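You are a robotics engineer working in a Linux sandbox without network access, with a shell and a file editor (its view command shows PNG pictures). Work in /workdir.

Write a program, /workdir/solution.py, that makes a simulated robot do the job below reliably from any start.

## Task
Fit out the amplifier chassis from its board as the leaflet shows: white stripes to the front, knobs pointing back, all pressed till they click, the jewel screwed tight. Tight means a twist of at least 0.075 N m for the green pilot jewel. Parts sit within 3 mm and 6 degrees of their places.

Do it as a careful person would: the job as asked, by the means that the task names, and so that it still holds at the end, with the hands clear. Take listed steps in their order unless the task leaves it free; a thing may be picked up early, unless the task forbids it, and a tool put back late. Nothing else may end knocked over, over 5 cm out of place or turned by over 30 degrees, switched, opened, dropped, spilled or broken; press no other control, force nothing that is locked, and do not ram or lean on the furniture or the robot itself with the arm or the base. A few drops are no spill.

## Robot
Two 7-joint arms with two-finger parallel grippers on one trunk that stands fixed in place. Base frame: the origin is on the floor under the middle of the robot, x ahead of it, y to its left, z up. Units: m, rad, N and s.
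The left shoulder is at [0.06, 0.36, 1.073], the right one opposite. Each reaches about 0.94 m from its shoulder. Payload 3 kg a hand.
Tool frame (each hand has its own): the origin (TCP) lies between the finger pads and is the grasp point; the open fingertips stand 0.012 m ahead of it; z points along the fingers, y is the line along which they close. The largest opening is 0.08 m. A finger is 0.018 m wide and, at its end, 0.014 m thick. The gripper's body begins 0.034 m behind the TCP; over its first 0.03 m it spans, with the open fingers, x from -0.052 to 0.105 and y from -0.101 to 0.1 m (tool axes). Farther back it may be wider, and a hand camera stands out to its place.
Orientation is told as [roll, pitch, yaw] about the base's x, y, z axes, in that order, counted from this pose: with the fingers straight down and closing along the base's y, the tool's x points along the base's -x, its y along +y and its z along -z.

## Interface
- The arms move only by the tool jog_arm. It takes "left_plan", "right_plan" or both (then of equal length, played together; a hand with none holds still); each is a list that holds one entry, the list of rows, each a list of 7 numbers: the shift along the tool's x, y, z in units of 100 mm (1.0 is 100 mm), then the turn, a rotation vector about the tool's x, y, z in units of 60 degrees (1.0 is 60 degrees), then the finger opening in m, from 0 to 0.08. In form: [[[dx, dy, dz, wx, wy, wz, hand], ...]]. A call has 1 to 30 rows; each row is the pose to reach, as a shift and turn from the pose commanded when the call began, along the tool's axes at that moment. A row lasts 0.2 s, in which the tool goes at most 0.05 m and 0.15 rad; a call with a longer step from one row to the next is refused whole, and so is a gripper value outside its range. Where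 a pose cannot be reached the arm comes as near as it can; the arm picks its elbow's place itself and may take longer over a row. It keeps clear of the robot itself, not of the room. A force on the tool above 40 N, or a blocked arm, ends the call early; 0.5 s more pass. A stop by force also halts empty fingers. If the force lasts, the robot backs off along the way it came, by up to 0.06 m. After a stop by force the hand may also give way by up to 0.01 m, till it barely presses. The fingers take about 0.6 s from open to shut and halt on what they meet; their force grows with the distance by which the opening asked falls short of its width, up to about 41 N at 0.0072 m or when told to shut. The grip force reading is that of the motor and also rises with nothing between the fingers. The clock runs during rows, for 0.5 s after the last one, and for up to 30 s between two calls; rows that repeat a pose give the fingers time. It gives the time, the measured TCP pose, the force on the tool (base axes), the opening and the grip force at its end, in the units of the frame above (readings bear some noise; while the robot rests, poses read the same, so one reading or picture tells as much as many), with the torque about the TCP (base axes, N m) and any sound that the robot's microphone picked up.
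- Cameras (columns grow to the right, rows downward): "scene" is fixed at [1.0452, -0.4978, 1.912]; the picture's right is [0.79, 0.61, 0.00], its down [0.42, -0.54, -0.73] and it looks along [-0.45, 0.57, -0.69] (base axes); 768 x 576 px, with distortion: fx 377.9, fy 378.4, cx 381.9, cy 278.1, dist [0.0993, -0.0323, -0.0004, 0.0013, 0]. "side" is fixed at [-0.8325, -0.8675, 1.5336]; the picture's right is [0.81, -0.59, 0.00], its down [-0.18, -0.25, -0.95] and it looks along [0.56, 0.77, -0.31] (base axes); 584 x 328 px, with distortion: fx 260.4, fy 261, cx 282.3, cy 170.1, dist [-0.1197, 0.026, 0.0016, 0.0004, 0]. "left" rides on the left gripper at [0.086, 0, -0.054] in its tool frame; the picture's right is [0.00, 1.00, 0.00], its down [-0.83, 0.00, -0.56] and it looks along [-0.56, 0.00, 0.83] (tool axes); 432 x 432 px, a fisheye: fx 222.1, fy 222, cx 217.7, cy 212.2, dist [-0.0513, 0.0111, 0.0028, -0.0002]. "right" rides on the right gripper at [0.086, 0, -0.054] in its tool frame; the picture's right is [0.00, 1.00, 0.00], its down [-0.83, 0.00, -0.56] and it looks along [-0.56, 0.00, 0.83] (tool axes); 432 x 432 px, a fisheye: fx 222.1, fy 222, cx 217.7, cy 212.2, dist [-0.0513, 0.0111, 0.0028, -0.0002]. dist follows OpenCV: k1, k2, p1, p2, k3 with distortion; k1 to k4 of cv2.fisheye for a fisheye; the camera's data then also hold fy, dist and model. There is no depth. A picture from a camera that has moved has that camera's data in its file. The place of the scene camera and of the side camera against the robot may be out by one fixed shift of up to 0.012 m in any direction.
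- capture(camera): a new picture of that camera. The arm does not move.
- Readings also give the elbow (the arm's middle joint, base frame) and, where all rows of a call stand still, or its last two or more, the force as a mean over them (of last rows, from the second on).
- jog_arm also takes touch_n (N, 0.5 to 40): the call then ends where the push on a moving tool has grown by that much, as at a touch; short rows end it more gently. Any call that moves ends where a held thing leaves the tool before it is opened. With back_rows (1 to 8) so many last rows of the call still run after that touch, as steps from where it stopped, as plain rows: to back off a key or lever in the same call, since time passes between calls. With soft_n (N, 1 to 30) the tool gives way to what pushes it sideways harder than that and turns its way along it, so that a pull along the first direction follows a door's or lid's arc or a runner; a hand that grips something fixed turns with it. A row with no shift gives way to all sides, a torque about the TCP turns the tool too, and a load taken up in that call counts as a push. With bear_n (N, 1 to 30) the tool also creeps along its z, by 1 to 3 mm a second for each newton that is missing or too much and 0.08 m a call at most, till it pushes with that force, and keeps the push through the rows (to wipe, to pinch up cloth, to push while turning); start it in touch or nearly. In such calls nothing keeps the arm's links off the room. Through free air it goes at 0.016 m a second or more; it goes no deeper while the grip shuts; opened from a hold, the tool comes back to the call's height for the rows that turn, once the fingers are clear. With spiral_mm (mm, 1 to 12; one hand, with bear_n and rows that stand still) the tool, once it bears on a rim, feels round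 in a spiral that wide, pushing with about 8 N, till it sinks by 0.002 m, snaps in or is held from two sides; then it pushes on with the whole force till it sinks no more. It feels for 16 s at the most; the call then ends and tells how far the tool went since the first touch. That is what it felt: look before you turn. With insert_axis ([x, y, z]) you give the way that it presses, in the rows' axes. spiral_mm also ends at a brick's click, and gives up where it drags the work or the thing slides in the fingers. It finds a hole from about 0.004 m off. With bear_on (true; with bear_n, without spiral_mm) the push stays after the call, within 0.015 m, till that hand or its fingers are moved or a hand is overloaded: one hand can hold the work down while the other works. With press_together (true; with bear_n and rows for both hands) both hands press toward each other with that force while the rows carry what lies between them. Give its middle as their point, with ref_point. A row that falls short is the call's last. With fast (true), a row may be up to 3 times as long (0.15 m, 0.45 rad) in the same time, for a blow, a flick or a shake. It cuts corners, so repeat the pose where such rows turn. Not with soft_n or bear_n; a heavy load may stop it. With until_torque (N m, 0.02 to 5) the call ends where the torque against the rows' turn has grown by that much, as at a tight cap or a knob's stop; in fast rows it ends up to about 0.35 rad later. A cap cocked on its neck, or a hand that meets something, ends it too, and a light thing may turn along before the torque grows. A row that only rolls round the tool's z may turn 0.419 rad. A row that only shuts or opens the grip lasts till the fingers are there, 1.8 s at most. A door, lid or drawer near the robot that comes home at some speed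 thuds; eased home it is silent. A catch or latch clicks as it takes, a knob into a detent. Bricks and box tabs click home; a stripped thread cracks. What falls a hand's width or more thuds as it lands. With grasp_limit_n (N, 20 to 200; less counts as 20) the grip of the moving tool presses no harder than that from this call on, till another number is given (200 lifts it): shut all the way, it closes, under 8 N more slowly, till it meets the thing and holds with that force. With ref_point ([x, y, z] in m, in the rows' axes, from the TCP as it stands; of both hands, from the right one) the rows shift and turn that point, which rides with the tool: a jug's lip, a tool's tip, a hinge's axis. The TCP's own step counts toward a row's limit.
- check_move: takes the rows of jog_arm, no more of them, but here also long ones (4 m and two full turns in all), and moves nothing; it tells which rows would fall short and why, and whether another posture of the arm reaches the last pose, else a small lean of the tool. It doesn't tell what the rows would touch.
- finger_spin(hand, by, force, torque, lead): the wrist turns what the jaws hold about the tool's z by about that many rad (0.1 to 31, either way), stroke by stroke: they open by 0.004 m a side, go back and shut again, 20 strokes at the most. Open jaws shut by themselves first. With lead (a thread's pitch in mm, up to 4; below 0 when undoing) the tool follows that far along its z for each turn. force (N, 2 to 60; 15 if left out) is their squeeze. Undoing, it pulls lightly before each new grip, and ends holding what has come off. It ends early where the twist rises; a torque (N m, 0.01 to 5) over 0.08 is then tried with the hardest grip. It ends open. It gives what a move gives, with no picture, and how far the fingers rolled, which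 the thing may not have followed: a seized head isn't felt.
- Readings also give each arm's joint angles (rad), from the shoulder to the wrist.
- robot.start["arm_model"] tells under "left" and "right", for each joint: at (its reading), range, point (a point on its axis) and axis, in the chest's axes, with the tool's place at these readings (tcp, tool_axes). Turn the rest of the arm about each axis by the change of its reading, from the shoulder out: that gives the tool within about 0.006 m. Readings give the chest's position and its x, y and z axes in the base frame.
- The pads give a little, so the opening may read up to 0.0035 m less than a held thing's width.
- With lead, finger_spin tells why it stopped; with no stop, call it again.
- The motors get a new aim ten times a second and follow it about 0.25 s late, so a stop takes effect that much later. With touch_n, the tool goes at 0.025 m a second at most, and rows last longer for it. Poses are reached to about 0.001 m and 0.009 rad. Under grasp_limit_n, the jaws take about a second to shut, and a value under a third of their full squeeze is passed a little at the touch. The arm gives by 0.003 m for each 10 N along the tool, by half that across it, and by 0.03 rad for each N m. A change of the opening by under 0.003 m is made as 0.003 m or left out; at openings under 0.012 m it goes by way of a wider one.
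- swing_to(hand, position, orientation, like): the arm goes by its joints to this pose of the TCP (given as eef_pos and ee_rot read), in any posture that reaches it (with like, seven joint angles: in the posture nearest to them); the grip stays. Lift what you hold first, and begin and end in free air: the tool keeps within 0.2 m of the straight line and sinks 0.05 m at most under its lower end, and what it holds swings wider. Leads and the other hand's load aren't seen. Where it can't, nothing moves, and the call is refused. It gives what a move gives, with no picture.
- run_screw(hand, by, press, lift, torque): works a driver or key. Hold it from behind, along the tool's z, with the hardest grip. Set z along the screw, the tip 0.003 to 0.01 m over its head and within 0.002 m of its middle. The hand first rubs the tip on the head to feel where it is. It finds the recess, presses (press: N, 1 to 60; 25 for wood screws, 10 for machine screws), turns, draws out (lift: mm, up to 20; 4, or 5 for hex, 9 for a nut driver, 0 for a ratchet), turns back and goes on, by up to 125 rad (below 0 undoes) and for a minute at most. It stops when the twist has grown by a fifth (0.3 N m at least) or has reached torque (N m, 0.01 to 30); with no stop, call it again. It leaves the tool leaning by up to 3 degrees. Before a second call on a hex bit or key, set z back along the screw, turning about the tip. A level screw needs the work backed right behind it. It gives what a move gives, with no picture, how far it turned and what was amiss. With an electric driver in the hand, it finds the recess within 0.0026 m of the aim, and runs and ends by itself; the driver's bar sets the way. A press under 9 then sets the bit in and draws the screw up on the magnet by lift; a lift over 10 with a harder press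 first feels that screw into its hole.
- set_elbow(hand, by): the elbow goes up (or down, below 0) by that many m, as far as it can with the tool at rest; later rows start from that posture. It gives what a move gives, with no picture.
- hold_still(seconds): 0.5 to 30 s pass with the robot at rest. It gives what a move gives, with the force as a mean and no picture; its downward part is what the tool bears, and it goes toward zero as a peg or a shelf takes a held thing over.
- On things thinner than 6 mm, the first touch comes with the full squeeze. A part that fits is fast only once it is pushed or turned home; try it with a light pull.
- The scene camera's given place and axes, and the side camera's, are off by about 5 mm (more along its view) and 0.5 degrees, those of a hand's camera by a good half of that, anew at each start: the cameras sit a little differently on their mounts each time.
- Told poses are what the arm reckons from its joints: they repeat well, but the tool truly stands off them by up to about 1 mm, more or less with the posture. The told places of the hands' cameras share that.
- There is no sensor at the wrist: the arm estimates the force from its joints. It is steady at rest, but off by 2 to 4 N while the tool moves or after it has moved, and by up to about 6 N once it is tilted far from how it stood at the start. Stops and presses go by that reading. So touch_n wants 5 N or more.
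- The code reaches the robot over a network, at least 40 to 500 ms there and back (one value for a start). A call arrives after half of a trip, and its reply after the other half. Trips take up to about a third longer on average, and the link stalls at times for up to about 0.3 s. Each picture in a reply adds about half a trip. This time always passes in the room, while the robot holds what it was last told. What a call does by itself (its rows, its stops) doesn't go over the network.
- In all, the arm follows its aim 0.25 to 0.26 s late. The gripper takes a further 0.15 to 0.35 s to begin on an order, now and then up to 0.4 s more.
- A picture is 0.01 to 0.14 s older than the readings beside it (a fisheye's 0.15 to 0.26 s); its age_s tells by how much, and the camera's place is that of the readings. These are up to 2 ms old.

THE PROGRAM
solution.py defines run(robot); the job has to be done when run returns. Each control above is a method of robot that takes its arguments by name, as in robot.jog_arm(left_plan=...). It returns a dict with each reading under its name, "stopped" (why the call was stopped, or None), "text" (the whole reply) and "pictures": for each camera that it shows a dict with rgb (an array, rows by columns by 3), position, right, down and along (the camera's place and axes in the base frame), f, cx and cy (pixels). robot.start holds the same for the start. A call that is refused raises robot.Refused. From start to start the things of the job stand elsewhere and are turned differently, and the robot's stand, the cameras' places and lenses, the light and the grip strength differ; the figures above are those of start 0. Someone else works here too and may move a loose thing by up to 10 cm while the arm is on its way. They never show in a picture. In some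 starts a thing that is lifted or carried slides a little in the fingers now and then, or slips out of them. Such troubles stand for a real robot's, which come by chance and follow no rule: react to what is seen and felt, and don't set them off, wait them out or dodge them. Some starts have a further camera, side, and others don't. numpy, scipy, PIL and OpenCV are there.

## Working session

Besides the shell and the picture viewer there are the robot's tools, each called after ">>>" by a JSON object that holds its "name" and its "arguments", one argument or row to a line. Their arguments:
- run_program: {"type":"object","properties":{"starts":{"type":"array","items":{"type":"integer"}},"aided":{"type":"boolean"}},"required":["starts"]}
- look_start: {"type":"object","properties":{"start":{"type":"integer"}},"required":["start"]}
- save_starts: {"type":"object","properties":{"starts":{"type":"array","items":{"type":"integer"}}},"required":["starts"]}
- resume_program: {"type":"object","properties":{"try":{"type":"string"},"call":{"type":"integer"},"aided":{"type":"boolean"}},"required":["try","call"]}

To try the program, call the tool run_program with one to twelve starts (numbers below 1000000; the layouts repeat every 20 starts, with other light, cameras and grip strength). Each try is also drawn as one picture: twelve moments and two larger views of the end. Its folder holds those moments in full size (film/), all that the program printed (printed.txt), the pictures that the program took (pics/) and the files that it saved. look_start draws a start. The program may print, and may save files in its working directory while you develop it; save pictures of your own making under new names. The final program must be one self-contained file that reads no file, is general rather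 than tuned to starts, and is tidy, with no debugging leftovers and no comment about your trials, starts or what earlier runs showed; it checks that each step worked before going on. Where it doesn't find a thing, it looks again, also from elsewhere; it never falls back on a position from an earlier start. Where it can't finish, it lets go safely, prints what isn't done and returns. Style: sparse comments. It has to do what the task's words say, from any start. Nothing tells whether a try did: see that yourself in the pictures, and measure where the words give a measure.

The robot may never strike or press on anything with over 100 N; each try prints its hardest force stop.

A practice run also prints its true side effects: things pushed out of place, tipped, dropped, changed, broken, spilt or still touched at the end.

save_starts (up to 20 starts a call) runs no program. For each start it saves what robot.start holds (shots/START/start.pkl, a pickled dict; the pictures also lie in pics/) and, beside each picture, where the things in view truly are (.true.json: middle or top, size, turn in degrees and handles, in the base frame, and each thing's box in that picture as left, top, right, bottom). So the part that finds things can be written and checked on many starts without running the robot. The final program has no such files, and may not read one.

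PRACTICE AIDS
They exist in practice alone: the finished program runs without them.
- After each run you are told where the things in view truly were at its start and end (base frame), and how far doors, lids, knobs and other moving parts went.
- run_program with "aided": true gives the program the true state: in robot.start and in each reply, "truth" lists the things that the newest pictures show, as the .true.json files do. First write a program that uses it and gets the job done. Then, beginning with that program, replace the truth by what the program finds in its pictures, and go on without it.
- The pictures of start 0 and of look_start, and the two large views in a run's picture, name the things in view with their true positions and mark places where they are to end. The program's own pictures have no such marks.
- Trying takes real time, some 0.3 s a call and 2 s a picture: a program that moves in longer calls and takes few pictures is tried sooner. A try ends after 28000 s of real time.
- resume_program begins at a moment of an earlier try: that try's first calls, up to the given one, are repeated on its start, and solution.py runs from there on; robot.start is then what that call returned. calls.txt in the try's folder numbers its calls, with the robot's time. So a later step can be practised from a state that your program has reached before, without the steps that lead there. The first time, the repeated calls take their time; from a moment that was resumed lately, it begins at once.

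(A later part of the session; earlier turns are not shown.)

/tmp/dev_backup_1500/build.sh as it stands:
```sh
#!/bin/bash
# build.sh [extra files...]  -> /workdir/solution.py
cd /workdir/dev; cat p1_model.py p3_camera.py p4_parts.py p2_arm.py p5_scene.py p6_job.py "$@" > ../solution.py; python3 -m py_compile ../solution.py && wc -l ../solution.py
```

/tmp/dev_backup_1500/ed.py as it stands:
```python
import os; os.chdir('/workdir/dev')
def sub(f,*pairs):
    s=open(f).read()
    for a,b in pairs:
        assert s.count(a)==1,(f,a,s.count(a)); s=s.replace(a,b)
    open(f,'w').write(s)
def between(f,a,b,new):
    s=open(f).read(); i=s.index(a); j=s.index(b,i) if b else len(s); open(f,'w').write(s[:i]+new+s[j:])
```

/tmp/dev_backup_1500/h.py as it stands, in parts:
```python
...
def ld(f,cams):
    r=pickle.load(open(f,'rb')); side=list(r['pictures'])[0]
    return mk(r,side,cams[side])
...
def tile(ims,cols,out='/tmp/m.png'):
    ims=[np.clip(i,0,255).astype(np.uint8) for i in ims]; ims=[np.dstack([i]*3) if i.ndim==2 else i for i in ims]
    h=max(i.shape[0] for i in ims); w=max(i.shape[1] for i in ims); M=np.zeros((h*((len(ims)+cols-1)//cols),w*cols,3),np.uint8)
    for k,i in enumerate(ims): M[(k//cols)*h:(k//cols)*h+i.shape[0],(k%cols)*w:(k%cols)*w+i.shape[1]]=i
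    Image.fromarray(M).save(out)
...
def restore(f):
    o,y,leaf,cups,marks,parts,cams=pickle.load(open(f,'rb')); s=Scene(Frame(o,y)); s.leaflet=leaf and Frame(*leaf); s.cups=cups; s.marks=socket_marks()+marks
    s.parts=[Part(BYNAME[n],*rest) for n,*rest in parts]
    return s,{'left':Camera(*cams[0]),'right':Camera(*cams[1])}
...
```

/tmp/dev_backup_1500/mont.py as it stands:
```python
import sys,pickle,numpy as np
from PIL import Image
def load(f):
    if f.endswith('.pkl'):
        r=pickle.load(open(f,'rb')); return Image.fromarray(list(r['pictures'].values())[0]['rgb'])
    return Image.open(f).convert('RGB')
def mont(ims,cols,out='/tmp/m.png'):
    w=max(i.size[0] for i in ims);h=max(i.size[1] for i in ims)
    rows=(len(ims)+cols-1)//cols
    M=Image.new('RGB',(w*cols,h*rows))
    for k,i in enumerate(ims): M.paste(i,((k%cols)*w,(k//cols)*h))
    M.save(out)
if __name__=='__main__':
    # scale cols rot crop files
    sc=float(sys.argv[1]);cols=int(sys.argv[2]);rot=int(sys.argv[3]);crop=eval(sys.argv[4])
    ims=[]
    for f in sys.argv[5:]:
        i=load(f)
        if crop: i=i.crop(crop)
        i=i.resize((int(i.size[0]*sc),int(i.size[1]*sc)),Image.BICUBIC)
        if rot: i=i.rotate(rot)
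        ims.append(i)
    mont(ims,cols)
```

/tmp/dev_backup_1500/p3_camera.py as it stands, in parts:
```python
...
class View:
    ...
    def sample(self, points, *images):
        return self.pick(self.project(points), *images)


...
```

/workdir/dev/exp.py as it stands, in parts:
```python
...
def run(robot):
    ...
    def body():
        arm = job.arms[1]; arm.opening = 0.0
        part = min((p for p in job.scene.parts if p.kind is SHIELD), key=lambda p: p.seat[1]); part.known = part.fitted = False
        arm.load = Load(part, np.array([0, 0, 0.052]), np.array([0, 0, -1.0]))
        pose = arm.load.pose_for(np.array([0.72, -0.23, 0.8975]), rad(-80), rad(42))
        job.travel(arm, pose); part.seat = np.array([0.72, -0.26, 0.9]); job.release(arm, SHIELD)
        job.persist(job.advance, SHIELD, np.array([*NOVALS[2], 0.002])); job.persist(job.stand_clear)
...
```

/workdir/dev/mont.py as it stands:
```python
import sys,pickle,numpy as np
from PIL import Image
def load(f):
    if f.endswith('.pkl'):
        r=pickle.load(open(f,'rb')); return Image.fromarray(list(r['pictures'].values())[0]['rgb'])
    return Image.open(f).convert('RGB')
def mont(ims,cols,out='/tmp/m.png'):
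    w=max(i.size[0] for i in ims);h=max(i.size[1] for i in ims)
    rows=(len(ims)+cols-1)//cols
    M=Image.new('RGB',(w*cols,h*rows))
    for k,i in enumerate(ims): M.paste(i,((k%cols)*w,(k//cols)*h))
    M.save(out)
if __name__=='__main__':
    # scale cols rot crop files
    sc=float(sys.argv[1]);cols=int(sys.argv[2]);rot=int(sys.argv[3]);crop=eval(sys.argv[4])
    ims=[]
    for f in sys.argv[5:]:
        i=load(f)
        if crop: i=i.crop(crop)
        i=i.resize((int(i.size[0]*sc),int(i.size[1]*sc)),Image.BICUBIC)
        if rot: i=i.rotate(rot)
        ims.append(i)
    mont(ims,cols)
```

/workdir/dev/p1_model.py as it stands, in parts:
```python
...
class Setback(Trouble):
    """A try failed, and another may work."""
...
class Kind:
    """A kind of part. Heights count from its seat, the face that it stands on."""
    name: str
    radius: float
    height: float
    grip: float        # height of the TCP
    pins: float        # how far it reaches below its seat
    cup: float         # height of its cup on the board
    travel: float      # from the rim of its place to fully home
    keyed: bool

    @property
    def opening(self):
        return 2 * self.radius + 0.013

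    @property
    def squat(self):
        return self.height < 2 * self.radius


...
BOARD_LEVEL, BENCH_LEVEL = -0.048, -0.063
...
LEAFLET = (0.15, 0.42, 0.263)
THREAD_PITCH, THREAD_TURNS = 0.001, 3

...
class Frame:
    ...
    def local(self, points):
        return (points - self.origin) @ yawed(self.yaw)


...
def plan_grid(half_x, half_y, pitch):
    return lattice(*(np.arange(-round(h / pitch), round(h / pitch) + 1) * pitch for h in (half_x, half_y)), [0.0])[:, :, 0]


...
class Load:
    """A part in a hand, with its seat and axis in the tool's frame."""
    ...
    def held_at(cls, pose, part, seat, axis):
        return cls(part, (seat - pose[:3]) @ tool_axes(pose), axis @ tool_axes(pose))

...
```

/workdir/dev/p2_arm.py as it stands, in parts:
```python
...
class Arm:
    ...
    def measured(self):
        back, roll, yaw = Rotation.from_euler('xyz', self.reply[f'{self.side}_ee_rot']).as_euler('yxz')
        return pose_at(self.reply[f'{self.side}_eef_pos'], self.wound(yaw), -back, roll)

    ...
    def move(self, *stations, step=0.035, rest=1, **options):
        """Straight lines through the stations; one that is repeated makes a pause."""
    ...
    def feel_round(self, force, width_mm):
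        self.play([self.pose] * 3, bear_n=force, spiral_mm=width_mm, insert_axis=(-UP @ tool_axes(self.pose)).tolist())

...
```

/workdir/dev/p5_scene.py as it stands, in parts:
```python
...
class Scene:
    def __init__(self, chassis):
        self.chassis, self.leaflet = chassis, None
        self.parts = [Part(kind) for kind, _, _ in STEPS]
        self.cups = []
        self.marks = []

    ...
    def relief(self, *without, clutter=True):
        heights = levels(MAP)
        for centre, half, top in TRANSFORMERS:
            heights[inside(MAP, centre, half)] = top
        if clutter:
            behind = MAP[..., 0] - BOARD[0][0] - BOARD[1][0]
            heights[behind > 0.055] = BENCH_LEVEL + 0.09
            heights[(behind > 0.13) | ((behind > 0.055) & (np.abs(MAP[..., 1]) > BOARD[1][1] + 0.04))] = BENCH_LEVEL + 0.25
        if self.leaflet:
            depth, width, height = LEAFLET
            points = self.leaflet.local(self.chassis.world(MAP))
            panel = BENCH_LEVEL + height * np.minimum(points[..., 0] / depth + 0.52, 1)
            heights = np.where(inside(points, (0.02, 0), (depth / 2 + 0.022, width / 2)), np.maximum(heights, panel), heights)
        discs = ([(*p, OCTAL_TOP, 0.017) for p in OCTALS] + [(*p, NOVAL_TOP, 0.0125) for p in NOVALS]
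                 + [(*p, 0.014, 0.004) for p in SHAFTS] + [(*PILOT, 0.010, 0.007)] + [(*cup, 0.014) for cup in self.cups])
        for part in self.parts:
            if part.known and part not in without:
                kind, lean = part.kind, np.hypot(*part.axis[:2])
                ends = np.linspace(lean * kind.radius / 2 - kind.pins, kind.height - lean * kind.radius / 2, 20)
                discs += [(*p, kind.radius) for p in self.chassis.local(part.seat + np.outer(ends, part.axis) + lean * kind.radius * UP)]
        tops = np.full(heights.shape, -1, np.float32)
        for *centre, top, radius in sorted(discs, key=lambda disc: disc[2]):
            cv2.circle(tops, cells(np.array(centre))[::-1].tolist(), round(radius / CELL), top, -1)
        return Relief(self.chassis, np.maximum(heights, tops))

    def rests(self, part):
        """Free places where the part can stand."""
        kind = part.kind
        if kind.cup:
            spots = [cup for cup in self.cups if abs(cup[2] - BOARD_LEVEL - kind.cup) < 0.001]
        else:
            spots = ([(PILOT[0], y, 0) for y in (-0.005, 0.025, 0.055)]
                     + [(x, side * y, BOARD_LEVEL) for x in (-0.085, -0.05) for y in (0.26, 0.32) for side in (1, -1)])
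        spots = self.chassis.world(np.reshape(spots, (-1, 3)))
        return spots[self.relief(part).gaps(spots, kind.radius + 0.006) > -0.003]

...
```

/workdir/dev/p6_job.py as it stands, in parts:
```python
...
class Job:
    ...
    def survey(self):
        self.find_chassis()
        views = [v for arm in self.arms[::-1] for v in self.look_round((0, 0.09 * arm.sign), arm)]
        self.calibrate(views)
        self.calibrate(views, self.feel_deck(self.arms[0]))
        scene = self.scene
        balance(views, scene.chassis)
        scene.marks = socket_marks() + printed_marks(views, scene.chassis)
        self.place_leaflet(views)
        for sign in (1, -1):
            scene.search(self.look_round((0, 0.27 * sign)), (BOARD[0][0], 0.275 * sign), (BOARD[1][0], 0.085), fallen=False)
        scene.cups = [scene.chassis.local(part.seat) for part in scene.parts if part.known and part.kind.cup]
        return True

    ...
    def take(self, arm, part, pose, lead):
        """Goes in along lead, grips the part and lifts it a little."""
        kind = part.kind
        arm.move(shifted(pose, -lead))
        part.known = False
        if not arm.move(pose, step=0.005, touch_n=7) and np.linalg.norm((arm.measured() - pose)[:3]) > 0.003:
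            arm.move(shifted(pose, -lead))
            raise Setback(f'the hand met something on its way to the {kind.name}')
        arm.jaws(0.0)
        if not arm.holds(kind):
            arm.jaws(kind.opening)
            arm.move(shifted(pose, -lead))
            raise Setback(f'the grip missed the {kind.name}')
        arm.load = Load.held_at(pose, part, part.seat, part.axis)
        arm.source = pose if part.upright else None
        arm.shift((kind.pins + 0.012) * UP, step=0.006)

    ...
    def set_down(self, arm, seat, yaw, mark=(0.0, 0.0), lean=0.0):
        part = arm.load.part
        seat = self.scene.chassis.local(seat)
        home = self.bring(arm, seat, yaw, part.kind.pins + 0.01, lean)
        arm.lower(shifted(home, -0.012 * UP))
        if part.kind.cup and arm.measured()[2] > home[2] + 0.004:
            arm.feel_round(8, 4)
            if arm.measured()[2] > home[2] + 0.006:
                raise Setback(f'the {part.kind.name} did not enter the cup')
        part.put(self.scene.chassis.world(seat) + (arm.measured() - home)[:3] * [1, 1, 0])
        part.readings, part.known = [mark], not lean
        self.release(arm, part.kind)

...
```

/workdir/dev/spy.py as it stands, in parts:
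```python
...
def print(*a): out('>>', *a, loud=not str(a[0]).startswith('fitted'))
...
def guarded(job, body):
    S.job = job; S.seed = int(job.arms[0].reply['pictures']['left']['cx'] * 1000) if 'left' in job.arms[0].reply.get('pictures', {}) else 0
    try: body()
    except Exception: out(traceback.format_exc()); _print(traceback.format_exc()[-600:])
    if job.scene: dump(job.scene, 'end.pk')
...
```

```bash
cd /workdir; cat > dev/lg <<'E'
#!/bin/bash
# lg RUN [from] [to]
sed 's/stopped in row [0-9]* ([a-z]* hand): the force on the tool changed.*/T/; s/stopped in row [0-9]* ([a-z]* hand)//; s/  */ /g; s/^ //' /workdir/runs/$1/log.txt | grep -v -E 'look_round|place_leaflet' | awk -v a=${2:-0} -v b=${3:-99999} '$1+0>=a && $1+0<=b || $1+0==0' | cut -c1-${W:-190}
E
chmod +x dev/lg; dev/lg 022_start12
```

```text
817.9 . r {} [ 722.5 -244. 986.1] [1.5, 1.2, -1.5] 0.0413 heard: thud, thud !!
831.6 check #3 (0s) strayed [('shield', 'err [ -27. -230. -45.] truth yaw 79 tilt 0')]
831.6 search ['shield']
831.6 search #3 (5s) missing ['shield']
850.9 check #6 (0s) strayed [('shield', 'err [ -27. -230. -45.] truth yaw 79 tilt 0')]
850.9 search ['shield']
850.9 found shield [719.7 445.4 990.1] [0.38, -0.11, 0.92] err [-15.6 416.9 42.7] truth yaw -12 tilt 0
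850.9 search #6 (5s) missing []
850.9 seek #6 (11s) FALLEN [('valveshi', [421, -249, 14], 90, -146)]
850.9 pick_fallen !! shield [719.7 445.4 990.1] [0.38, -0.11, 0.92]
861.3 take shield #6 [ 739.3 439.5 1038. ][ 9 10 11] err [-15.6 416.9 42.7] truth yaw -12 tilt 0
869.5 >> the grip missed the shield; trying again
882.3 check #9 (0s) strayed [('shield', 'err [-15.6 416.9 42.7] truth yaw -12 tilt 0')]
882.3 search ['shield']
882.3 found shield [ 734.8 454.7 1004.1] [0.39, 0.03, 0.92] err [ -0.2 430.7 56.7] truth yaw -12 tilt 0
882.3 search #9 (4s) missing []
882.3 seek #9 (4s) FALLEN [('valveshi', [421, -249, 14], 90, -146)]
882.3 pick_fallen !! shield [ 734.8 454.7 1004.1] [0.39, 0.03, 0.92]
882.3 make_room 
882.3 Traceback (most recent call last):
File "solution.py", line 1633, in guarded
try: body()
~~~~^^
File "solution.py", line 1650, in body
job.persist(job.advance, SHIELD, np.array([*NOVALS[2], 0.002])); job.persist(job.stand_clear)
~~~~~~~~~~~^^^^^^^^^^^^^^^^^^^^^^^^^^^^^^^^^^^^^^^^^^^^^^^^^^^^
File "solution.py", line 1502, in persist
if action(*arguments):
~~~~~~^^^^^^^^^^^^
File "solution.py", line 1469, in advance
return self.carry(*relays[0]) if relays else self.pick_fallen(fallen[0])
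~~~~~~~~~~~~~~~~^^^^^^^^^^^
File "solution.py", line 1587, in g
try: r = f(*a, **k)
~^^^^^^^^^
File "solution.py", line 1362, in pick_fallen
return self.make_room(part, np.vstack([poses for _, poses, _ in options]))
~~~~~~~~~~~~~~^^^^^^^^^^^^^^^^^^^^^^^^^^^^^^^^^^^^^^^^^^^^^^^^^^^^^
File "solution.py", line 1587, in g
try: r = f(*a, **k)
~^^^^^^^^^
File "solution.py", line 1390, in make_room
raise Trouble(f'there is no room to take the fallen {fallen.kind.name}')
<run_path>.Trouble: there is no room to take the fallen shield
```

```bash
cd /workdir/dev; python3 - <<'E'
from ed import *
sub('p5_scene.py',("""        if self.leaflet:
            depth""","""        if clutter and self.leaflet:
            depth"""))
E
sed -i 's/np.array(\[0.72, -0.23, 0.8975\]), rad(-80), rad(42)/np.array([0.785, -0.235, 0.896]), rad(0), rad(-30)/; s/\[0.72, -0.26, 0.9\]/[0.75, -0.23, 0.9]/' exp.py; sed -i 's/_print(traceback.format_exc()\[-600:\])/_print(traceback.format_exc()[-200:])/; s/except Exception: out(traceback.format_exc())/except Exception as e: out(repr(e) if isinstance(e, Trouble) else traceback.format_exc()[-700:])/' spy.py; ./build.sh spy.py exp.py
```

```text
1651 ../solution.py
```

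>>> {"name": "resume_program", "arguments": {
  "try": "019_start12",
  "call": 353,
  "aided": true
}}

```text
start 12: the program ran to its end; ended at 1137 s after 144 calls; force stops 0; side effects: none; picture: runs/023_start12/film.png
truly, at the start (base frame, m): blue filter can middle [0.75, 0.365, 0.934], turned -65.0 degrees; brown-based rectifier valve middle [0.75, 0.29, 0.937], turned -120.0 degrees; tall power valve middle [0.825, 0.29, 0.947], turned -75.0 degrees; tall power valve middle [0.825, 0.365, 0.947], turned -110.0 degrees; small preamp valve middle [0.825, -0.172, 0.924], turned -90.0 degrees; small preamp valve middle [0.825, -0.227, 0.924], turned -90.0 degrees; small preamp valve middle [0.825, -0.282, 0.924], turned -90.0 degrees; valve shield middle [0.75, -0.172, 0.926], turned -90.0 degrees; valve shield middle [0.75, -0.227, 0.926], turned -90.0 degrees; valve shield middle [0.75, -0.282, 0.926], turned -90.0 degrees; oxblood pointer knob middle [0.68, 0.29, 0.904], turned -50.0 degrees; oxblood pointer knob middle [0.68, 0.365, 0.904], turned -115.0 degrees; green pilot jewel middle [0.68, -0.225, 0.903], turned -90.0 degrees; amplifier chassis middle [0.763, 0.05, 0.954], turned -90.0 degrees; amplifier kit board middle [0.755, 0.05, 0.894], turned -90.0 degrees
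truly, at the end (base frame, m): blue filter can middle [0.747, 0.195, 0.982], turned -91.0 degrees; brown-based rectifier valve middle [0.747, 0.125, 0.985], turned -90.0 degrees; tall power valve middle [0.816, 0.09, 0.995], turned -88.0 degrees; tall power valve middle [0.816, 0.02, 0.995], turned -89.0 degrees; small preamp valve middle [0.747, -0.085, 0.975], turned -91.0 degrees; valve shield middle [0.747, 0.025, 0.976], turned -102.0 degrees; valve shield middle [0.747, -0.03, 0.976], turned -11.0 degrees; valve shield middle [0.767, -0.257, 0.909], turned -87.0 degrees; oxblood pointer knob middle [0.697, 0.0, 0.954], turned -93.0 degrees; oxblood pointer knob middle [0.697, -0.06, 0.954], turned -90.0 degrees; green pilot jewel middle [0.697, 0.16, 0.955], turned -135.0 degrees; pedal enclosure middle [0.925, -0.24, 0.895], turned -180.0 degrees; pliers middle [0.992, -0.306, 0.888], turned -87.0 degrees; amplifier valve middle [0.94, -0.08, 0.921], turned -180.0 degrees; flux cleaner spray middle [0.955, -0.42, 0.992], turned -90.0 degrees; flux cleaner spray trigger middle [0.955, -0.389, 1.06], turned to -0.0 degrees (shut 0.0, open 20.0)
truly, parts that move: flux cleaner spray trigger turns from 0 (shut) to 20 (open) degrees: -0 at the start, -0 to -0 on the way, -0 at the end
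 826.6 pick_fallen !! shield [ 796.4 -257.4  910.5] [-1.0, -0.0, -0.0]
 842.6 >> the hand met something on its way to the shield; trying again
 853.4 pick_fallen !! shield [ 797.3 -257.1  909.6] [-1.0, -0.0, 0.0]
 868.0 >> the hand met something on its way to the shield; trying again
 881.1 pick_fallen !! shield [ 797.2 -257.2  909.3] [-1.0, -0.0, 0.0]
 897.6 >> the hand met something on its way to the shield; trying again
 908.3 pick_fallen !! shield [ 797.3 -257.1  909.7] [-1.0, -0.0, -0.0]
 923.1 >> the hand met something on its way to the shield; trying again
 932.6 pick_fallen !! shield [ 797.6 -257.2  909.1] [-1.0, -0.0, -0.0]
 948.4 >> the hand met something on its way to the shield; trying again
 961.5 pick_fallen !! shield [ 797.1 -257.2  909.5] [-1.0, -0.0, 0.0]
 978.3 >> the hand met something on its way to the shield; trying again
 990.3 pick_fallen !! shield [ 797.3 -257.2  909.4] [-1.0, -0.0, -0.0]
1005.8 >> the hand met something on its way to the shield; trying again
1016.7 pick_fallen !! shield [ 797.6 -257.1  909.4] [-1.0, -0.0, 0.0]
1031.7 >> the hand met something on its way to the shield; trying again
1041.3 pick_fallen !! shield [ 797.1 -257.2  909.4] [-1.0, -0.0, -0.0]
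1056.7 >> the hand met something on its way to the shield; trying again
1066.3 pick_fallen !! shield [ 797.3 -257.1  910. ] [-1.0, -0.0, 0.0]
1081.4 >> the hand met something on its way to the shield; trying again
1094.6 pick_fallen !! shield [ 797.5 -257.2  909.3] [-1.0, -0.0, -0.0]
1109.2 >> the hand met something on its way to the shield; trying again
1119.8 pick_fallen !! shield [ 797.3 -257.1  909.1] [-1.0, -0.0, 0.0]
1137.0 >> the hand met something on its way to the shield; trying again
r)
    ~~~~~~~~~~~^^^^^^^^^^^^^^^^^^^^^^^^^^^^^^^^^^^^^^^^^^^^^^^^^^^^
  File "solution.py", line 1506, in persist
    raise Trouble('too many tries failed')
<run_path>.Trouble: too many tries failed
```

```bash
cd /workdir; dev/lg 023_start12
```

```text
826.6 check #3 (0s) strayed [('shield', 'err [-17. 27. 22.] truth yaw 3 tilt 90')]
826.6 search ['shield']
826.6 found shield [ 796.4 -257.4 910.5] [-1.0, -0.0, -0.0] err [-1.6 -0.4 1.5] truth yaw 3 tilt 90
826.6 search #3 (6s) missing []
826.6 seek #3 (7s) FALLEN [('valveshi', [767, -257, 909], 90, -87)]
826.6 pick_fallen !! shield [ 796.4 -257.4 910.5] [-1.0, -0.0, -0.0]
837.7 take shield #3 [ 764.4 -257.4 910.5][ 0 0 -2] err [-1.6 -0.4 1.5] truth yaw 3 tilt 90
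841.4 . r {'touch_n': 7} [ 764.5 -257.3 916. ] [-0.9, -1.7, 0.5] 0.041 T
842.6 >> the hand met something on its way to the shield; trying again
853.4 check #6 (0s) strayed [('shield', 'err [-1.6 -0.4 1.5] truth yaw 3 tilt 90')]
853.4 search ['shield']
853.4 found shield [ 797.3 -257.1 909.6] [-1.0, -0.0, 0.0] err [-0.7 -0.1 0.6] truth yaw 3 tilt 90
853.4 search #6 (5s) missing []
853.4 seek #6 (5s) FALLEN [('valveshi', [767, -257, 909], 90, -87)]
853.4 pick_fallen !! shield [ 797.3 -257.1 909.6] [-1.0, -0.0, 0.0]
862.9 take shield #6 [ 765.3 -257.1 909.6][ 0 0 -1] err [-0.7 -0.1 0.6] truth yaw 3 tilt 90
866.8 . r {'touch_n': 7} [ 764.5 -257.3 915.8] [0.3, 1.3, 0.0] 0.041 T
868.0 >> the hand met something on its way to the shield; trying again
881.1 check #9 (0s) strayed [('shield', 'err [-0.7 -0.1 0.6] truth yaw 3 tilt 90')]
881.1 search ['shield']
881.1 found shield [ 797.2 -257.2 909.3] [-1.0, -0.0, 0.0] err [-0.8 -0.2 0.3] truth yaw 3 tilt 90
881.1 search #9 (5s) missing []
881.1 seek #9 (6s) FALLEN [('valveshi', [767, -257, 909], 90, -87)]
881.1 pick_fallen !! shield [ 797.2 -257.2 909.3] [-1.0, -0.0, 0.0]
892.5 take shield #9 [ 765.2 -257.3 912.3][0 0 2] err [-0.8 -0.2 0.3] truth yaw 3 tilt 90
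896.5 . r {'touch_n': 7} [ 765.5 -257.5 916.4] [-0.3, 0.1, -0.5] 0.041 T
897.6 >> the hand met something on its way to the shield; trying again
908.3 check #12 (0s) strayed [('shield', 'err [-0.8 -0.2 0.3] truth yaw 3 tilt 90')]
908.3 search ['shield']
908.3 found shield [ 797.3 -257.1 909.7] [-1.0, -0.0, -0.0] err [-0.7 -0.1 0.7] truth yaw 3 tilt 90
908.3 search #12 (5s) missing []
908.3 seek #12 (6s) FALLEN [('valveshi', [767, -257, 909], 90, -87)]
908.3 pick_fallen !! shield [ 797.3 -257.1 909.7] [-1.0, -0.0, -0.0]
918.2 take shield #12 [ 765.3 -257.1 909.7][0 0 0] err [-0.7 -0.1 0.7] truth yaw 3 tilt 90
922.0 . r {'touch_n': 7} [ 765.4 -257.3 915. ] [-1.4, -0.5, 0.6] 0.041 T
923.1 >> the hand met something on its way to the shield; trying again
932.6 check #15 (0s) strayed [('shield', 'err [-0.7 -0.1 0.7] truth yaw 3 tilt 90')]
932.6 search ['shield']
932.6 found shield [ 797.6 -257.2 909.1] [-1.0, -0.0, -0.0] err [-0.4 -0.2 0.1] truth yaw 3 tilt 90
932.6 search #15 (6s) missing []
932.6 seek #15 (6s) FALLEN [('valveshi', [767, -257, 909], 90, -87)]
932.6 pick_fallen !! shield [ 797.6 -257.2 909.1] [-1.0, -0.0, -0.0]
943.5 take shield #15 [ 765.6 -257.3 912.1][0 0 2] err [-0.4 -0.2 0.1] truth yaw 3 tilt 90
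947.3 . r {'touch_n': 7} [ 765.9 -257.4 915.8] [-2.2, -1.1, -1.2] 0.041 T
948.4 >> the hand met something on its way to the shield; trying again
961.5 check #18 (0s) strayed [('shield', 'err [-0.4 -0.2 0.1] truth yaw 3 tilt 90')]
961.5 search ['shield']
961.5 found shield [ 797.1 -257.2 909.5] [-1.0, -0.0, 0.0] err [-0.9 -0.2 0.5] truth yaw 3 tilt 90
961.5 search #18 (6s) missing []
961.5 seek #18 (6s) FALLEN [('valveshi', [767, -257, 909], 90, -87)]
961.5 pick_fallen !! shield [ 797.1 -257.2 909.5] [-1.0, -0.0, 0.0]
973.4 take shield #18 [ 765.1 -257.2 909.5][0 0 1] err [-0.9 -0.2 0.5] truth yaw 3 tilt 90
977.2 . r {'touch_n': 7} [ 764.7 -257.5 915.6] [-1.7, -1.3, -0.9] 0.041 T
978.3 >> the hand met something on its way to the shield; trying again
990.3 check #21 (0s) strayed [('shield', 'err [-0.9 -0.2 0.5] truth yaw 3 tilt 90')]
990.3 search ['shield']
990.3 found shield [ 797.3 -257.2 909.4] [-1.0, -0.0, -0.0] err [-0.7 -0.2 0.4] truth yaw 3 tilt 90
990.3 search #21 (6s) missing []
990.3 seek #21 (7s) FALLEN [('valveshi', [767, -257, 909], 90, -87)]
990.3 pick_fallen !! shield [ 797.3 -257.2 909.4] [-1.0, -0.0, -0.0]
1001.1 take shield #21 [ 765.3 -257.2 912.4][0 0 2] err [-0.7 -0.2 0.4] truth yaw 3 tilt 90
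1004.6 . r {'touch_n': 7} [ 765.8 -257.4 915.8] [-2.0, 1.0, 0.2] 0.041 T
1005.8 >> the hand met something on its way to the shield; trying again
1016.7 check #24 (0s) strayed [('shield', 'err [-0.7 -0.2 0.4] truth yaw 3 tilt 90')]
1016.7 search ['shield']
1016.7 found shield [ 797.6 -257.1 909.4] [-1.0, -0.0, 0.0] err [-0.4 -0.1 0.4] truth yaw 3 tilt 90
1016.7 search #24 (6s) missing []
1016.7 seek #24 (6s) FALLEN [('valveshi', [767, -257, 909], 90, -87)]
1016.7 pick_fallen !! shield [ 797.6 -257.1 909.4] [-1.0, -0.0, 0.0]
1027.0 take shield #24 [ 765.6 -257.1 909.4][0 0 0] err [-0.4 -0.1 0.4] truth yaw 3 tilt 90
1030.5 . r {'touch_n': 7} [ 765.5 -256.8 915.1] [-2.3, 0.4, 0.0] 0.041 T
1031.7 >> the hand met something on its way to the shield; trying again
1041.3 check #27 (0s) strayed [('shield', 'err [-0.4 -0.1 0.4] truth yaw 3 tilt 90')]
1041.3 search ['shield']
1041.3 found shield [ 797.1 -257.2 909.4] [-1.0, -0.0, -0.0] err [-0.9 -0.2 0.4] truth yaw 3 tilt 90
1041.3 search #27 (6s) missing []
1041.3 seek #27 (6s) FALLEN [('valveshi', [767, -257, 909], 90, -87)]
1041.3 pick_fallen !! shield [ 797.1 -257.2 909.4] [-1.0, -0.0, -0.0]
1051.7 take shield #27 [ 765.1 -257.3 912.4][0 0 2] err [-0.9 -0.2 0.4] truth yaw 3 tilt 90
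1055.5 . r {'touch_n': 7} [ 764.9 -257.4 916.2] [-1.5, -1.1, -0.1] 0.041 T
1056.7 >> the hand met something on its way to the shield; trying again
1066.3 check #30 (0s) strayed [('shield', 'err [-0.9 -0.2 0.4] truth yaw 3 tilt 90')]
1066.3 search ['shield']
1066.3 found shield [ 797.3 -257.1 910. ] [-1.0, -0.0, 0.0] err [-0.7 -0.1 1. ] truth yaw 3 tilt 90
1066.3 search #30 (6s) missing []
1066.3 seek #30 (6s) FALLEN [('valveshi', [767, -257, 909], 90, -87)]
1066.3 pick_fallen !! shield [ 797.3 -257.1 910. ] [-1.0, -0.0, 0.0]
1076.8 take shield #30 [ 765.3 -257.1 910. ][ 0 0 -2] err [-0.7 -0.1 1. ] truth yaw 3 tilt 90
1080.2 . r {'touch_n': 7} [ 765.4 -256.9 915.9] [-1.3, -0.2, -0.6] 0.041 T
1081.4 >> the hand met something on its way to the shield; trying again
1094.6 check #33 (0s) strayed [('shield', 'err [-0.7 -0.1 1. ] truth yaw 3 tilt 90')]
1094.6 search ['shield']
1094.6 found shield [ 797.5 -257.2 909.3] [-1.0, -0.0, -0.0] err [-0.5 -0.2 0.3] truth yaw 3 tilt 90
1094.6 search #33 (5s) missing []
1094.6 seek #33 (5s) FALLEN [('valveshi', [767, -257, 909], 90, -87)]
1094.6 pick_fallen !! shield [ 797.5 -257.2 909.3] [-1.0, -0.0, -0.0]
1104.1 take shield #33 [ 765.5 -257.3 912.3][0 0 2] err [-0.5 -0.2 0.3] truth yaw 3 tilt 90
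1108.0 . r {'touch_n': 7} [ 765.9 -257.5 916.1] [-1.0, -1.4, -0.2] 0.041 T
1109.2 >> the hand met something on its way to the shield; trying again
1119.8 check #36 (0s) strayed [('shield', 'err [-0.5 -0.2 0.3] truth yaw 3 tilt 90')]
1119.8 search ['shield']
1119.8 found shield [ 797.3 -257.1 909.1] [-1.0, -0.0, 0.0] err [-0.7 -0.1 0.1] truth yaw 3 tilt 90
1119.8 search #36 (5s) missing []
1119.8 seek #36 (6s) FALLEN [('valveshi', [767, -257, 909], 90, -87)]
1119.8 pick_fallen !! shield [ 797.3 -257.1 909.1] [-1.0, -0.0, 0.0]
1132.1 take shield #36 [ 765.3 -257.1 912.1][ 0 0 -1] err [-0.7 -0.1 0.1] truth yaw 3 tilt 90
1135.8 . r {'touch_n': 7} [ 765.3 -257.3 915.7] [-2.6, 0.4, -1.1] 0.041 T
1137.0 >> the hand met something on its way to the shield; trying again
1137.0 Trouble('too many tries failed')
```

```bash
cd /workdir; python3 dev/mont.py 1.2 3 180 None runs/023_start12/v001.pkl runs/023_start12/v002.pkl runs/023_start12/v003.pkl; python3 dev/mont.py 2.2 3 180 "(110,120,330,340)" runs/023_start12/v001.pkl runs/023_start12/v002.pkl runs/023_start12/v003.pkl
```

```text
(no output)
```

View /tmp/m.png

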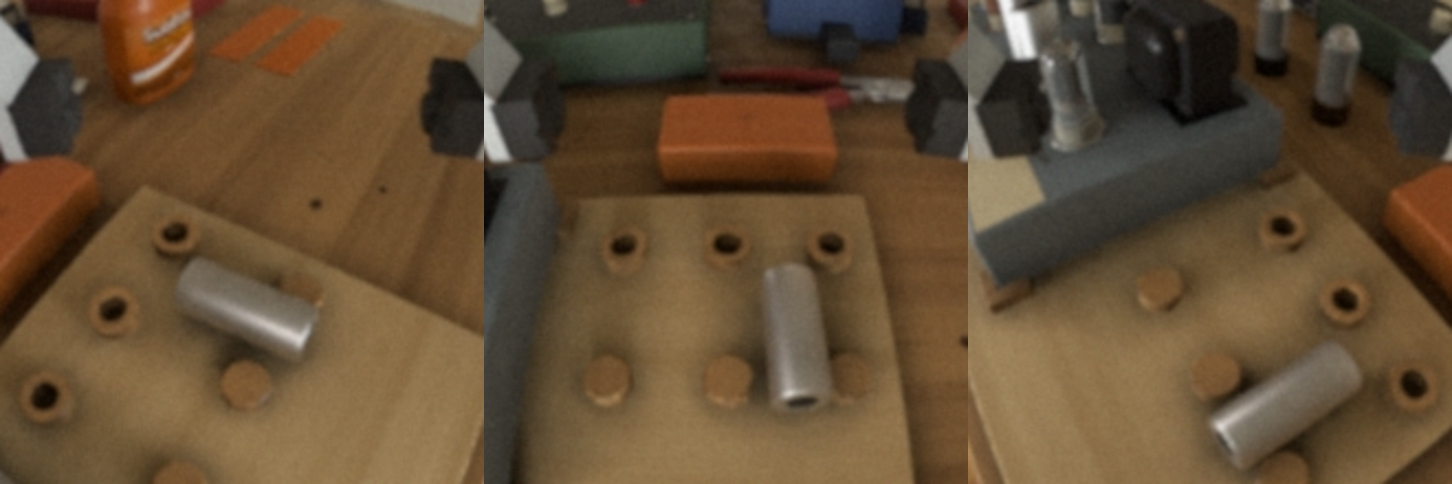

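```bash
cd /workdir/dev; cat > t.py <<'E'
from h import *
d='/workdir/runs/019_start12'
s,cams=restore(d+'/end.pk'); ims=[]
def top(f,c,z,half=(0.125,0.11)):
    v=ld(f,cams); g=plan_grid(*half,0.0005)[::-1,::-1]+[*c,z]
    return v.sample(g,v.rgb)[0]*1.4
ims=[top(d+'/v032.pkl',(0.755,0.31),0.895),top(d+'/v031.pkl',(0.755,0.31),0.895),top('/workdir/runs/023_start12/v003.pkl',(0.755,-0.21),0.895)]
tile(ims,3)
E
python3 t.py
```

```text
(no output)
```

View /tmp/m.png

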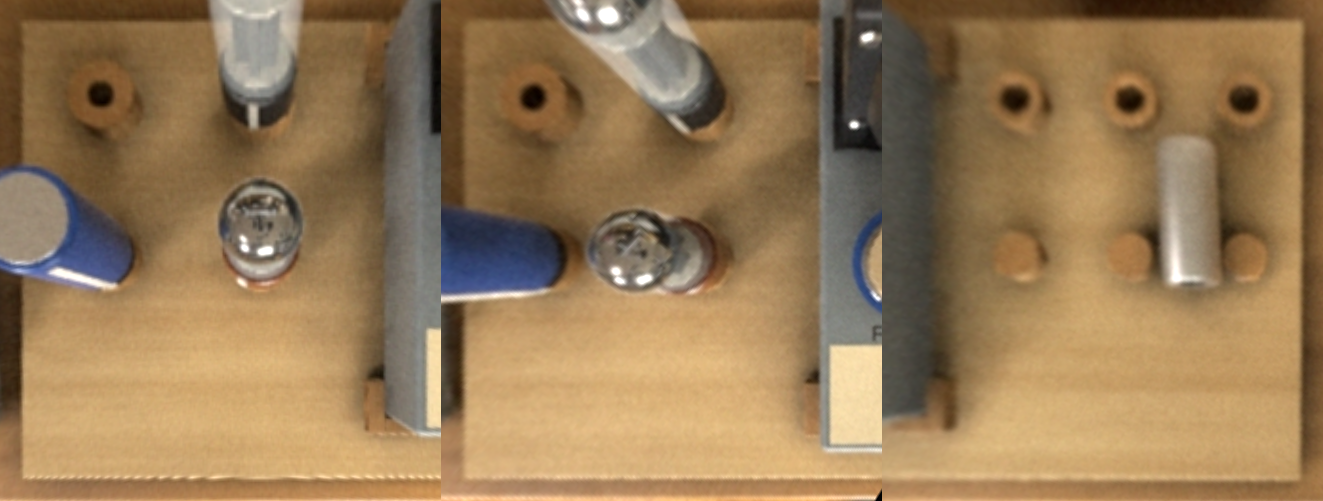

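```bash
cd /workdir/dev; python3 - <<'E'
from ed import *
sub('p1_model.py',("THREAD_PITCH, THREAD_TURNS","PEG = 0.009\nTHREAD_PITCH, THREAD_TURNS"),
("""    @property
    def tilt(self):
        \"\"\"The hand's tilt""","""    @property
    def offset(self):
        return np.linalg.norm(np.cross(self.seat, self.axis))

    @property
    def tilt(self):
        \"\"\"The hand's tilt"""))
sub('p5_scene.py',("        self.cups = []\n","        self.cups = []        # tops of the valves' cups and of the shields' pegs\n"),
("[(*cup, 0.014) for cup in self.cups])","[(*cup, cup[2] - BOARD_LEVEL + 0.002) for cup in self.cups])"),
("abs(cup[2] - BOARD_LEVEL - kind.cup) < 0.001]","abs(cup[2] - BOARD_LEVEL - kind.cup) < 0.0005]"))
sub('p6_job.py',("        scene.cups = [scene.chassis.local(part.seat) for part in scene.parts if part.known and part.kind.cup]\n",
"""        scene.cups = [np.r_[scene.chassis.local(part.seat)[:2], BOARD_LEVEL + (part.kind.cup or PEG)]
                      for part in scene.parts if part.known and not part.kind.squat]
"""),
("""        if not arm.move(pose, step=0.005, touch_n=7) and np.linalg.norm((arm.measured() - pose)[:3]) > 0.003:
""","""        arm.move(pose, step=0.005, touch_n=7)
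        load = Load.held_at(arm.pose, part, part.seat, part.axis)
        if np.linalg.norm((arm.pose - pose)[:3]) > (0.003 if part.upright else 0.009) or load.offset > 0.0095:
"""),
("""        arm.load = Load.held_at(pose, part, part.seat, part.axis)
        arm.source = pose if part.upright else None
""","""        arm.load, arm.source = load, pose if part.upright else None
"""),
("        if part.kind.cup and arm.measured()[2] > home[2] + 0.004:\n            arm.feel_round(8, 4)\n            if arm.measured()[2] > home[2] + 0.006:\n                raise Setback(f'the {part.kind.name} did not enter the cup')",
 "        if not part.kind.squat and arm.measured()[2] > home[2] + 0.004:\n            arm.feel_round(8, 4)\n            if arm.measured()[2] > home[2] + 0.006:\n                raise Setback(f'the {part.kind.name} did not come to stand')"))
sub('exp.py',("        arm = job.arms[1]; arm.opening = 0.0\n","        arm = job.arms[1]; arm.opening = 0.0; job.scene.cups += [np.array([-0.015, y - 0.05, BOARD_LEVEL + PEG]) for y in (-0.172, -0.227, -0.282)]\n"))
E
./build.sh spy.py exp.py
```

```text
1658 ../solution.py
```

>>> {"name": "resume_program", "arguments": {
  "try": "019_start12",
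  "call": 353,
  "aided": true
}}

```text
start 12: the program ran to its end; ended at 921 s after 53 calls; force stops 4, the hardest at 40 N; side effects: va shield2 is still touched; picture: runs/024_start12/film.png
truly, at the start (base frame, m): blue filter can middle [0.75, 0.365, 0.934], turned -65.0 degrees; brown-based rectifier valve middle [0.75, 0.29, 0.937], turned -120.0 degrees; tall power valve middle [0.825, 0.29, 0.947], turned -75.0 degrees; tall power valve middle [0.825, 0.365, 0.947], turned -110.0 degrees; small preamp valve middle [0.825, -0.172, 0.924], turned -90.0 degrees; small preamp valve middle [0.825, -0.227, 0.924], turned -90.0 degrees; small preamp valve middle [0.825, -0.282, 0.924], turned -90.0 degrees; valve shield middle [0.75, -0.172, 0.926], turned -90.0 degrees; valve shield middle [0.75, -0.227, 0.926], turned -90.0 degrees; valve shield middle [0.75, -0.282, 0.926], turned -90.0 degrees; oxblood pointer knob middle [0.68, 0.29, 0.904], turned -50.0 degrees; oxblood pointer knob middle [0.68, 0.365, 0.904], turned -115.0 degrees; green pilot jewel middle [0.68, -0.225, 0.903], turned -90.0 degrees; amplifier chassis middle [0.763, 0.05, 0.954], turned -90.0 degrees; amplifier kit board middle [0.755, 0.05, 0.894], turned -90.0 degrees
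truly, at the end (base frame, m): blue filter can middle [0.749, 0.195, 0.982], turned -92.0 degrees; brown-based rectifier valve middle [0.749, 0.125, 0.985], turned -90.0 degrees; tall power valve middle [0.817, 0.09, 0.995], turned -89.0 degrees; tall power valve middle [0.817, 0.02, 0.995], turned -90.0 degrees; small preamp valve middle [0.748, -0.085, 0.975], turned -91.0 degrees; valve shield middle [0.748, 0.025, 0.976], turned -102.0 degrees; valve shield middle [0.748, -0.03, 0.976], turned -11.0 degrees; valve shield middle [0.705, 0.064, 1.193], turned 73.0 degrees; oxblood pointer knob middle [0.698, 0.0, 0.954], turned -93.0 degrees; oxblood pointer knob middle [0.698, -0.06, 0.954], turned -90.0 degrees; green pilot jewel middle [0.699, 0.16, 0.955], turned -136.0 degrees; amplifier chassis middle [0.764, 0.05, 0.954], turned -90.0 degrees; amplifier kit board middle [0.756, 0.05, 0.894], turned -90.0 degrees; amplifier valve middle [0.94, 0.0, 0.921], turned -180.0 degrees; amplifier valve middle [0.94, -0.08, 0.921], turned -180.0 degrees; flux cleaner spray trigger middle [0.955, -0.389, 1.06], turned to -0.0 degrees (shut 0.0, open 20.0)
truly, parts that move: flux cleaner spray trigger turns from 0 (shut) to 20 (open) degrees: -0 at the start, -0 to -0 on the way, -0 at the end
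87.4   . r {} [ 702.6  -27.8 1260.7] [0.5, 1.4, -2.1] 0.0495 right hand out of reach, approached as far as the arm can: row 1 (row 1: th !!
 887.4 >> the hands could not meet; trying again
 899.7   . l {} [ 705.9   44.8 1173.9] [0.9, 1.7, 3.1] 0.0273 the left wrist leant on something, up to 27 N heard: pop stopped in row 10 (left hand): 
 899.7 >> the left arm was stopped on its way; trying again
 902.1   . l {} [ 705.4   45.6 1173.2] [0.2, 1.3, 2.6] 0.0273 the left wrist leant on something, up to 85 N heard: snap stopped in row 8 (left hand): 
 902.1 >> the left arm was stopped on its way; trying again
 904.5   . l {} [ 703.9   45.4 1171.9] [-0.8, 1.4, 3.6] 0.0273 the left wrist leant on something, up to 34 N stopped in row 8 (left hand): the arm was
 904.5 >> the left arm was stopped on its way; trying again
 906.9   . l {} [ 706.5   45.3 1174.3] [1.4, 1.6, 4.0] 0.0273 the left wrist leant on something, up to 34 N stopped in row 8 (left hand): the arm was 
 906.9 >> the left arm was stopped on its way; trying again
 909.3   . l {} [ 706.    43.7 1175.5] [0.2, 2.5, 4.0] 0.0273 the left wrist leant on something, up to 17 N stopped in row 8 (left hand): the force on
 909.3 >> the left arm was stopped on its way; trying again
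 911.7   . l {} [ 705.6   45.1 1174.7] [0.8, 2.0, 3.2] 0.0273 the left wrist leant on something, up to 110 N stopped in row 8 (left hand): the arm was
 911.7 >> the left arm was stopped on its way; trying again
 914.2   . l {} [ 703.3   45.4 1173.8] [-0.8, 2.2, 2.8] 0.0273 the left wrist leant on something, up to 100 N hardest press of base, trunk or arm so f
 914.2 >> the left arm was stopped on its way; trying again
 916.6   . l {} [ 706.5   44.9 1173. ] [-1.1, 1.8, 4.6] 0.0273 the left wrist leant on something, up to 27 N hardest press of base, trunk or arm so fa
 916.6 >> the left arm was stopped on its way; trying again
 919.0   . l {} [ 705.7   44.3 1174.1] [0.0, 1.8, 2.8] 0.0273 the left wrist leant on something, up to 26 N hardest press of base, trunk or arm so far
 919.0 >> the left arm was stopped on its way; trying again
 921.3   . l {} [ 705.4   44.3 1171.5] [0.7, 2.3, 2.7] 0.0273 the left wrist leant on something, up to 25 N hardest press of base, trunk or arm so far
 921.3 >> the left arm was stopped on its way; trying again
r)
    ~~~~~~~~~~~^^^^^^^^^^^^^^^^^^^^^^^^^^^^^^^^^^^^^^^^^^^^^^^^^^^^
  File "solution.py", line 1513, in persist
    raise Trouble('too many tries failed')
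<run_path>.Trouble: too many tries failed
```

```bash
cd /workdir; dev/lg 024_start12 | head -50
```

```text
826.6 check #3 (0s) strayed [('shield', 'err [-10. 29. 22.] truth yaw 174 tilt 90')]
826.6 search ['shield']
826.6 found shield [ 790. -258.6 909.7] [-1.0, -0.0, 0.0] err [-1. 0.4 0.7] truth yaw 174 tilt 90
826.6 search #3 (6s) missing []
826.6 seek #3 (6s) FALLEN [('valveshi', [760, -259, 909], 90, 84)]
826.6 pick_fallen !! shield [ 790. -258.6 909.7] [-1.0, -0.0, 0.0]
836.8 take shield #3 [ 758. -258.5 918.7][0 0 0] err [-1. 0.4 0.7] truth yaw 174 tilt 90
843.3 hand_over 
849.7 inspect #4 (0s) tilt -98.0 grip 33.8 err [ 0.2 -4.8 -1.6] truth yaw 165 tilt 1
851.8 inspect #5 (0s) tilt -98.0 grip 33.8 err [-0.5 -4. -1.8] truth yaw 165 tilt 8
870.8 hand_over 
878.3 inspect #6 (0s) tilt 96.2 grip 1.4 err [-0.1 -0.8 1.8] truth yaw 165 tilt 8
880.1 inspect #7 (0s) tilt 111.5 grip -0.1 err [ 0.1 -10.2 3.5] truth yaw 165 tilt 1
886.5 . r {} [ 704.2 -35.9 1263.3] [0.3, 1.6, -1.9] 0.0495 right hand out of reach, approached as far as the arm can: row 4 (row 4: th !!
887.4 . r {} [ 702.6 -27.8 1260.7] [0.5, 1.4, -2.1] 0.0495 right hand out of reach, approached as far as the arm can: row 1 (row 1: th !!
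887.4 >> the hands could not meet; trying again
887.4 hand_over 
896.2 inspect #8 (0s) tilt 126.1 grip 5.5 err [ -0.1 -15.2 0.6] truth yaw 164 tilt 14
899.7 . l {} [ 705.9 44.8 1173.9] [0.9, 1.7, 3.1] 0.0273 the left wrist leant on something, up to 27 N heard: pop : the force on the tool passed its limit at 40 !!
899.7 >> the left arm was stopped on its way; trying again
899.7 hand_over 
902.1 . l {} [ 705.4 45.6 1173.2] [0.2, 1.3, 2.6] 0.0273 the left wrist leant on something, up to 85 N heard: snap : the arm was blocked; the commanded pose is no !!
902.1 >> the left arm was stopped on its way; trying again
902.1 hand_over 
904.5 . l {} [ 703.9 45.4 1171.9] [-0.8, 1.4, 3.6] 0.0273 the left wrist leant on something, up to 34 N : the arm was blocked (hand on something outsid !!
904.5 >> the left arm was stopped on its way; trying again
904.5 hand_over 
906.9 . l {} [ 706.5 45.3 1174.3] [1.4, 1.6, 4.0] 0.0273 the left wrist leant on something, up to 34 N : the arm was blocked; the commanded pose is no !!
906.9 >> the left arm was stopped on its way; trying again
906.9 hand_over 
909.3 . l {} [ 706. 43.7 1175.5] [0.2, 2.5, 4.0] 0.0273 the left wrist leant on something, up to 17 N : the force on the tool passed its limit at 40 !!
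909.3 >> the left arm was stopped on its way; trying again
909.3 hand_over 
911.7 . l {} [ 705.6 45.1 1174.7] [0.8, 2.0, 3.2] 0.0273 the left wrist leant on something, up to 110 N : the arm was blocked (hand on something outsid !!
911.7 >> the left arm was stopped on its way; trying again
911.7 hand_over 
914.2 . l {} [ 703.3 45.4 1173.8] [-0.8, 2.2, 2.8] 0.0273 the left wrist leant on something, up to 100 N hardest press of base, trunk or arm so far: 41 N : the arm was blocked (hand on somet
914.2 >> the left arm was stopped on its way; trying again
914.2 hand_over 
916.6 . l {} [ 706.5 44.9 1173. ] [-1.1, 1.8, 4.6] 0.0273 the left wrist leant on something, up to 27 N hardest press of base, trunk or arm so far: 41 N : the arm was blocked (hand on someth
916.6 >> the left arm was stopped on its way; trying again
916.6 hand_over 
919.0 . l {} [ 705.7 44.3 1174.1] [0.0, 1.8, 2.8] 0.0273 the left wrist leant on something, up to 26 N hardest press of base, trunk or arm so far: 41 N : the force on the tool passed its lim
919.0 >> the left arm was stopped on its way; trying again
919.0 hand_over 
921.3 . l {} [ 705.4 44.3 1171.5] [0.7, 2.3, 2.7] 0.0273 the left wrist leant on something, up to 25 N hardest press of base, trunk or arm so far: 41 N : the force on the tool passed its lim
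921.3 >> the left arm was stopped on its way; trying again
921.3 Trouble('too many tries failed')
```

```bash
cd /workdir; python3 dev/mont.py 1.0 3 180 None runs/024_start12/v004.pkl runs/024_start12/v006.pkl runs/024_start12/v007.pkl; cp /tmp/m.png /tmp/m1.png; grep -A12 'out of reach' runs/024_start12/printed.txt | head -0; python3 - <<'E'
import pickle
for n in (5,7):
    r=pickle.load(open(f'/workdir/runs/024_start12/v{n:03d}.pkl','rb'))
    print({k:r[k] for k in r if 'joint' in k or 'elbow' in k or 'eef' in k})
r=pickle.load(open('/workdir/shots/0/start.pkl','rb'))
print([j['range'] for j in r['arm_model']['left']['joints']] if 'joints' in r['arm_model']['left'] else r['arm_model']['left'])
E
```

```text
{'left_eef_pos': [0.55, 0.2999, 1.1238], 'left_joint angles': [0.136, -0.195, -0.014, 2.15, 0.0, 1.19, 0.122], 'left_elbow': [0.0801, 0.3581, 1.399], 'right_eef_pos': [0.7055, 0.0443, 1.178], 'right_joint angles': [0.028, 0.541, 0.389, 1.555, 1.7, 1.23, 0.993], 'right_elbow': [0.2869, -0.322, 1.3039], "right joints allow a turn about the tool's z of": [1.047, -4.538]}
{'left_eef_pos': [0.7059, 0.0443, 1.1449], 'left_joint angles': [0.496, 0.501, -0.389, 1.695, 1.901, 1.607, -2.147], 'left_elbow': [0.267, 0.284, 1.313], 'right_eef_pos': [0.5506, -0.3003, 1.1236], 'right_joint angles': [-0.019, -0.197, 0.133, 2.152, 0.026, 1.185, 0.103], 'right_elbow': [0.0782, -0.3489, 1.399], "left joints allow a turn about the tool's z of": [1.396, -4.189]}
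{'at': [0.10367, 0.03072, 0.00646, 1.64986, -0.00017, 1.46136, 0.1103], 'range': [[-2.86234, 2.86234], [-1.72788, 1.72788], [-2.86234, 2.86234], [0.10472, 3.03687], [-2.86234, 2.86234], [-0.57596, 3.12414], [-3.64774, 2.07694]], 'point': [[0.06, 0.36, 0.0], [0.06, 0.36, 0.0], [0.0696, 0.359, 0.3159], [0.1516, 0.3499, 0.3133], [0.54, 0.307, 0.3533], [0.54, 0.307, 0.3533], [0.6274, 0.2973, 0.2463]], 'axis': [[0.0, 0.0, -1.0], [0.1035, 0.9946, 0.0], [-0.0305, 0.0032, -0.9995], [0.1099, 0.9939, -0.0002], [-0.988, 0.1093, 0.1095], [0.1099, 0.9939, 0.0], [0.0002, 0.0, 1.0]], 'slides': [False, False, False, False, False, False, False], 'tcp': [0.6274, 0.2973, 0.1463], 'tool_axes': [[-1.0, -0.0001, 0.0002], [-0.0001, 1.0, 0.0], [-0.0002, 0.0, -1.0]]}
```

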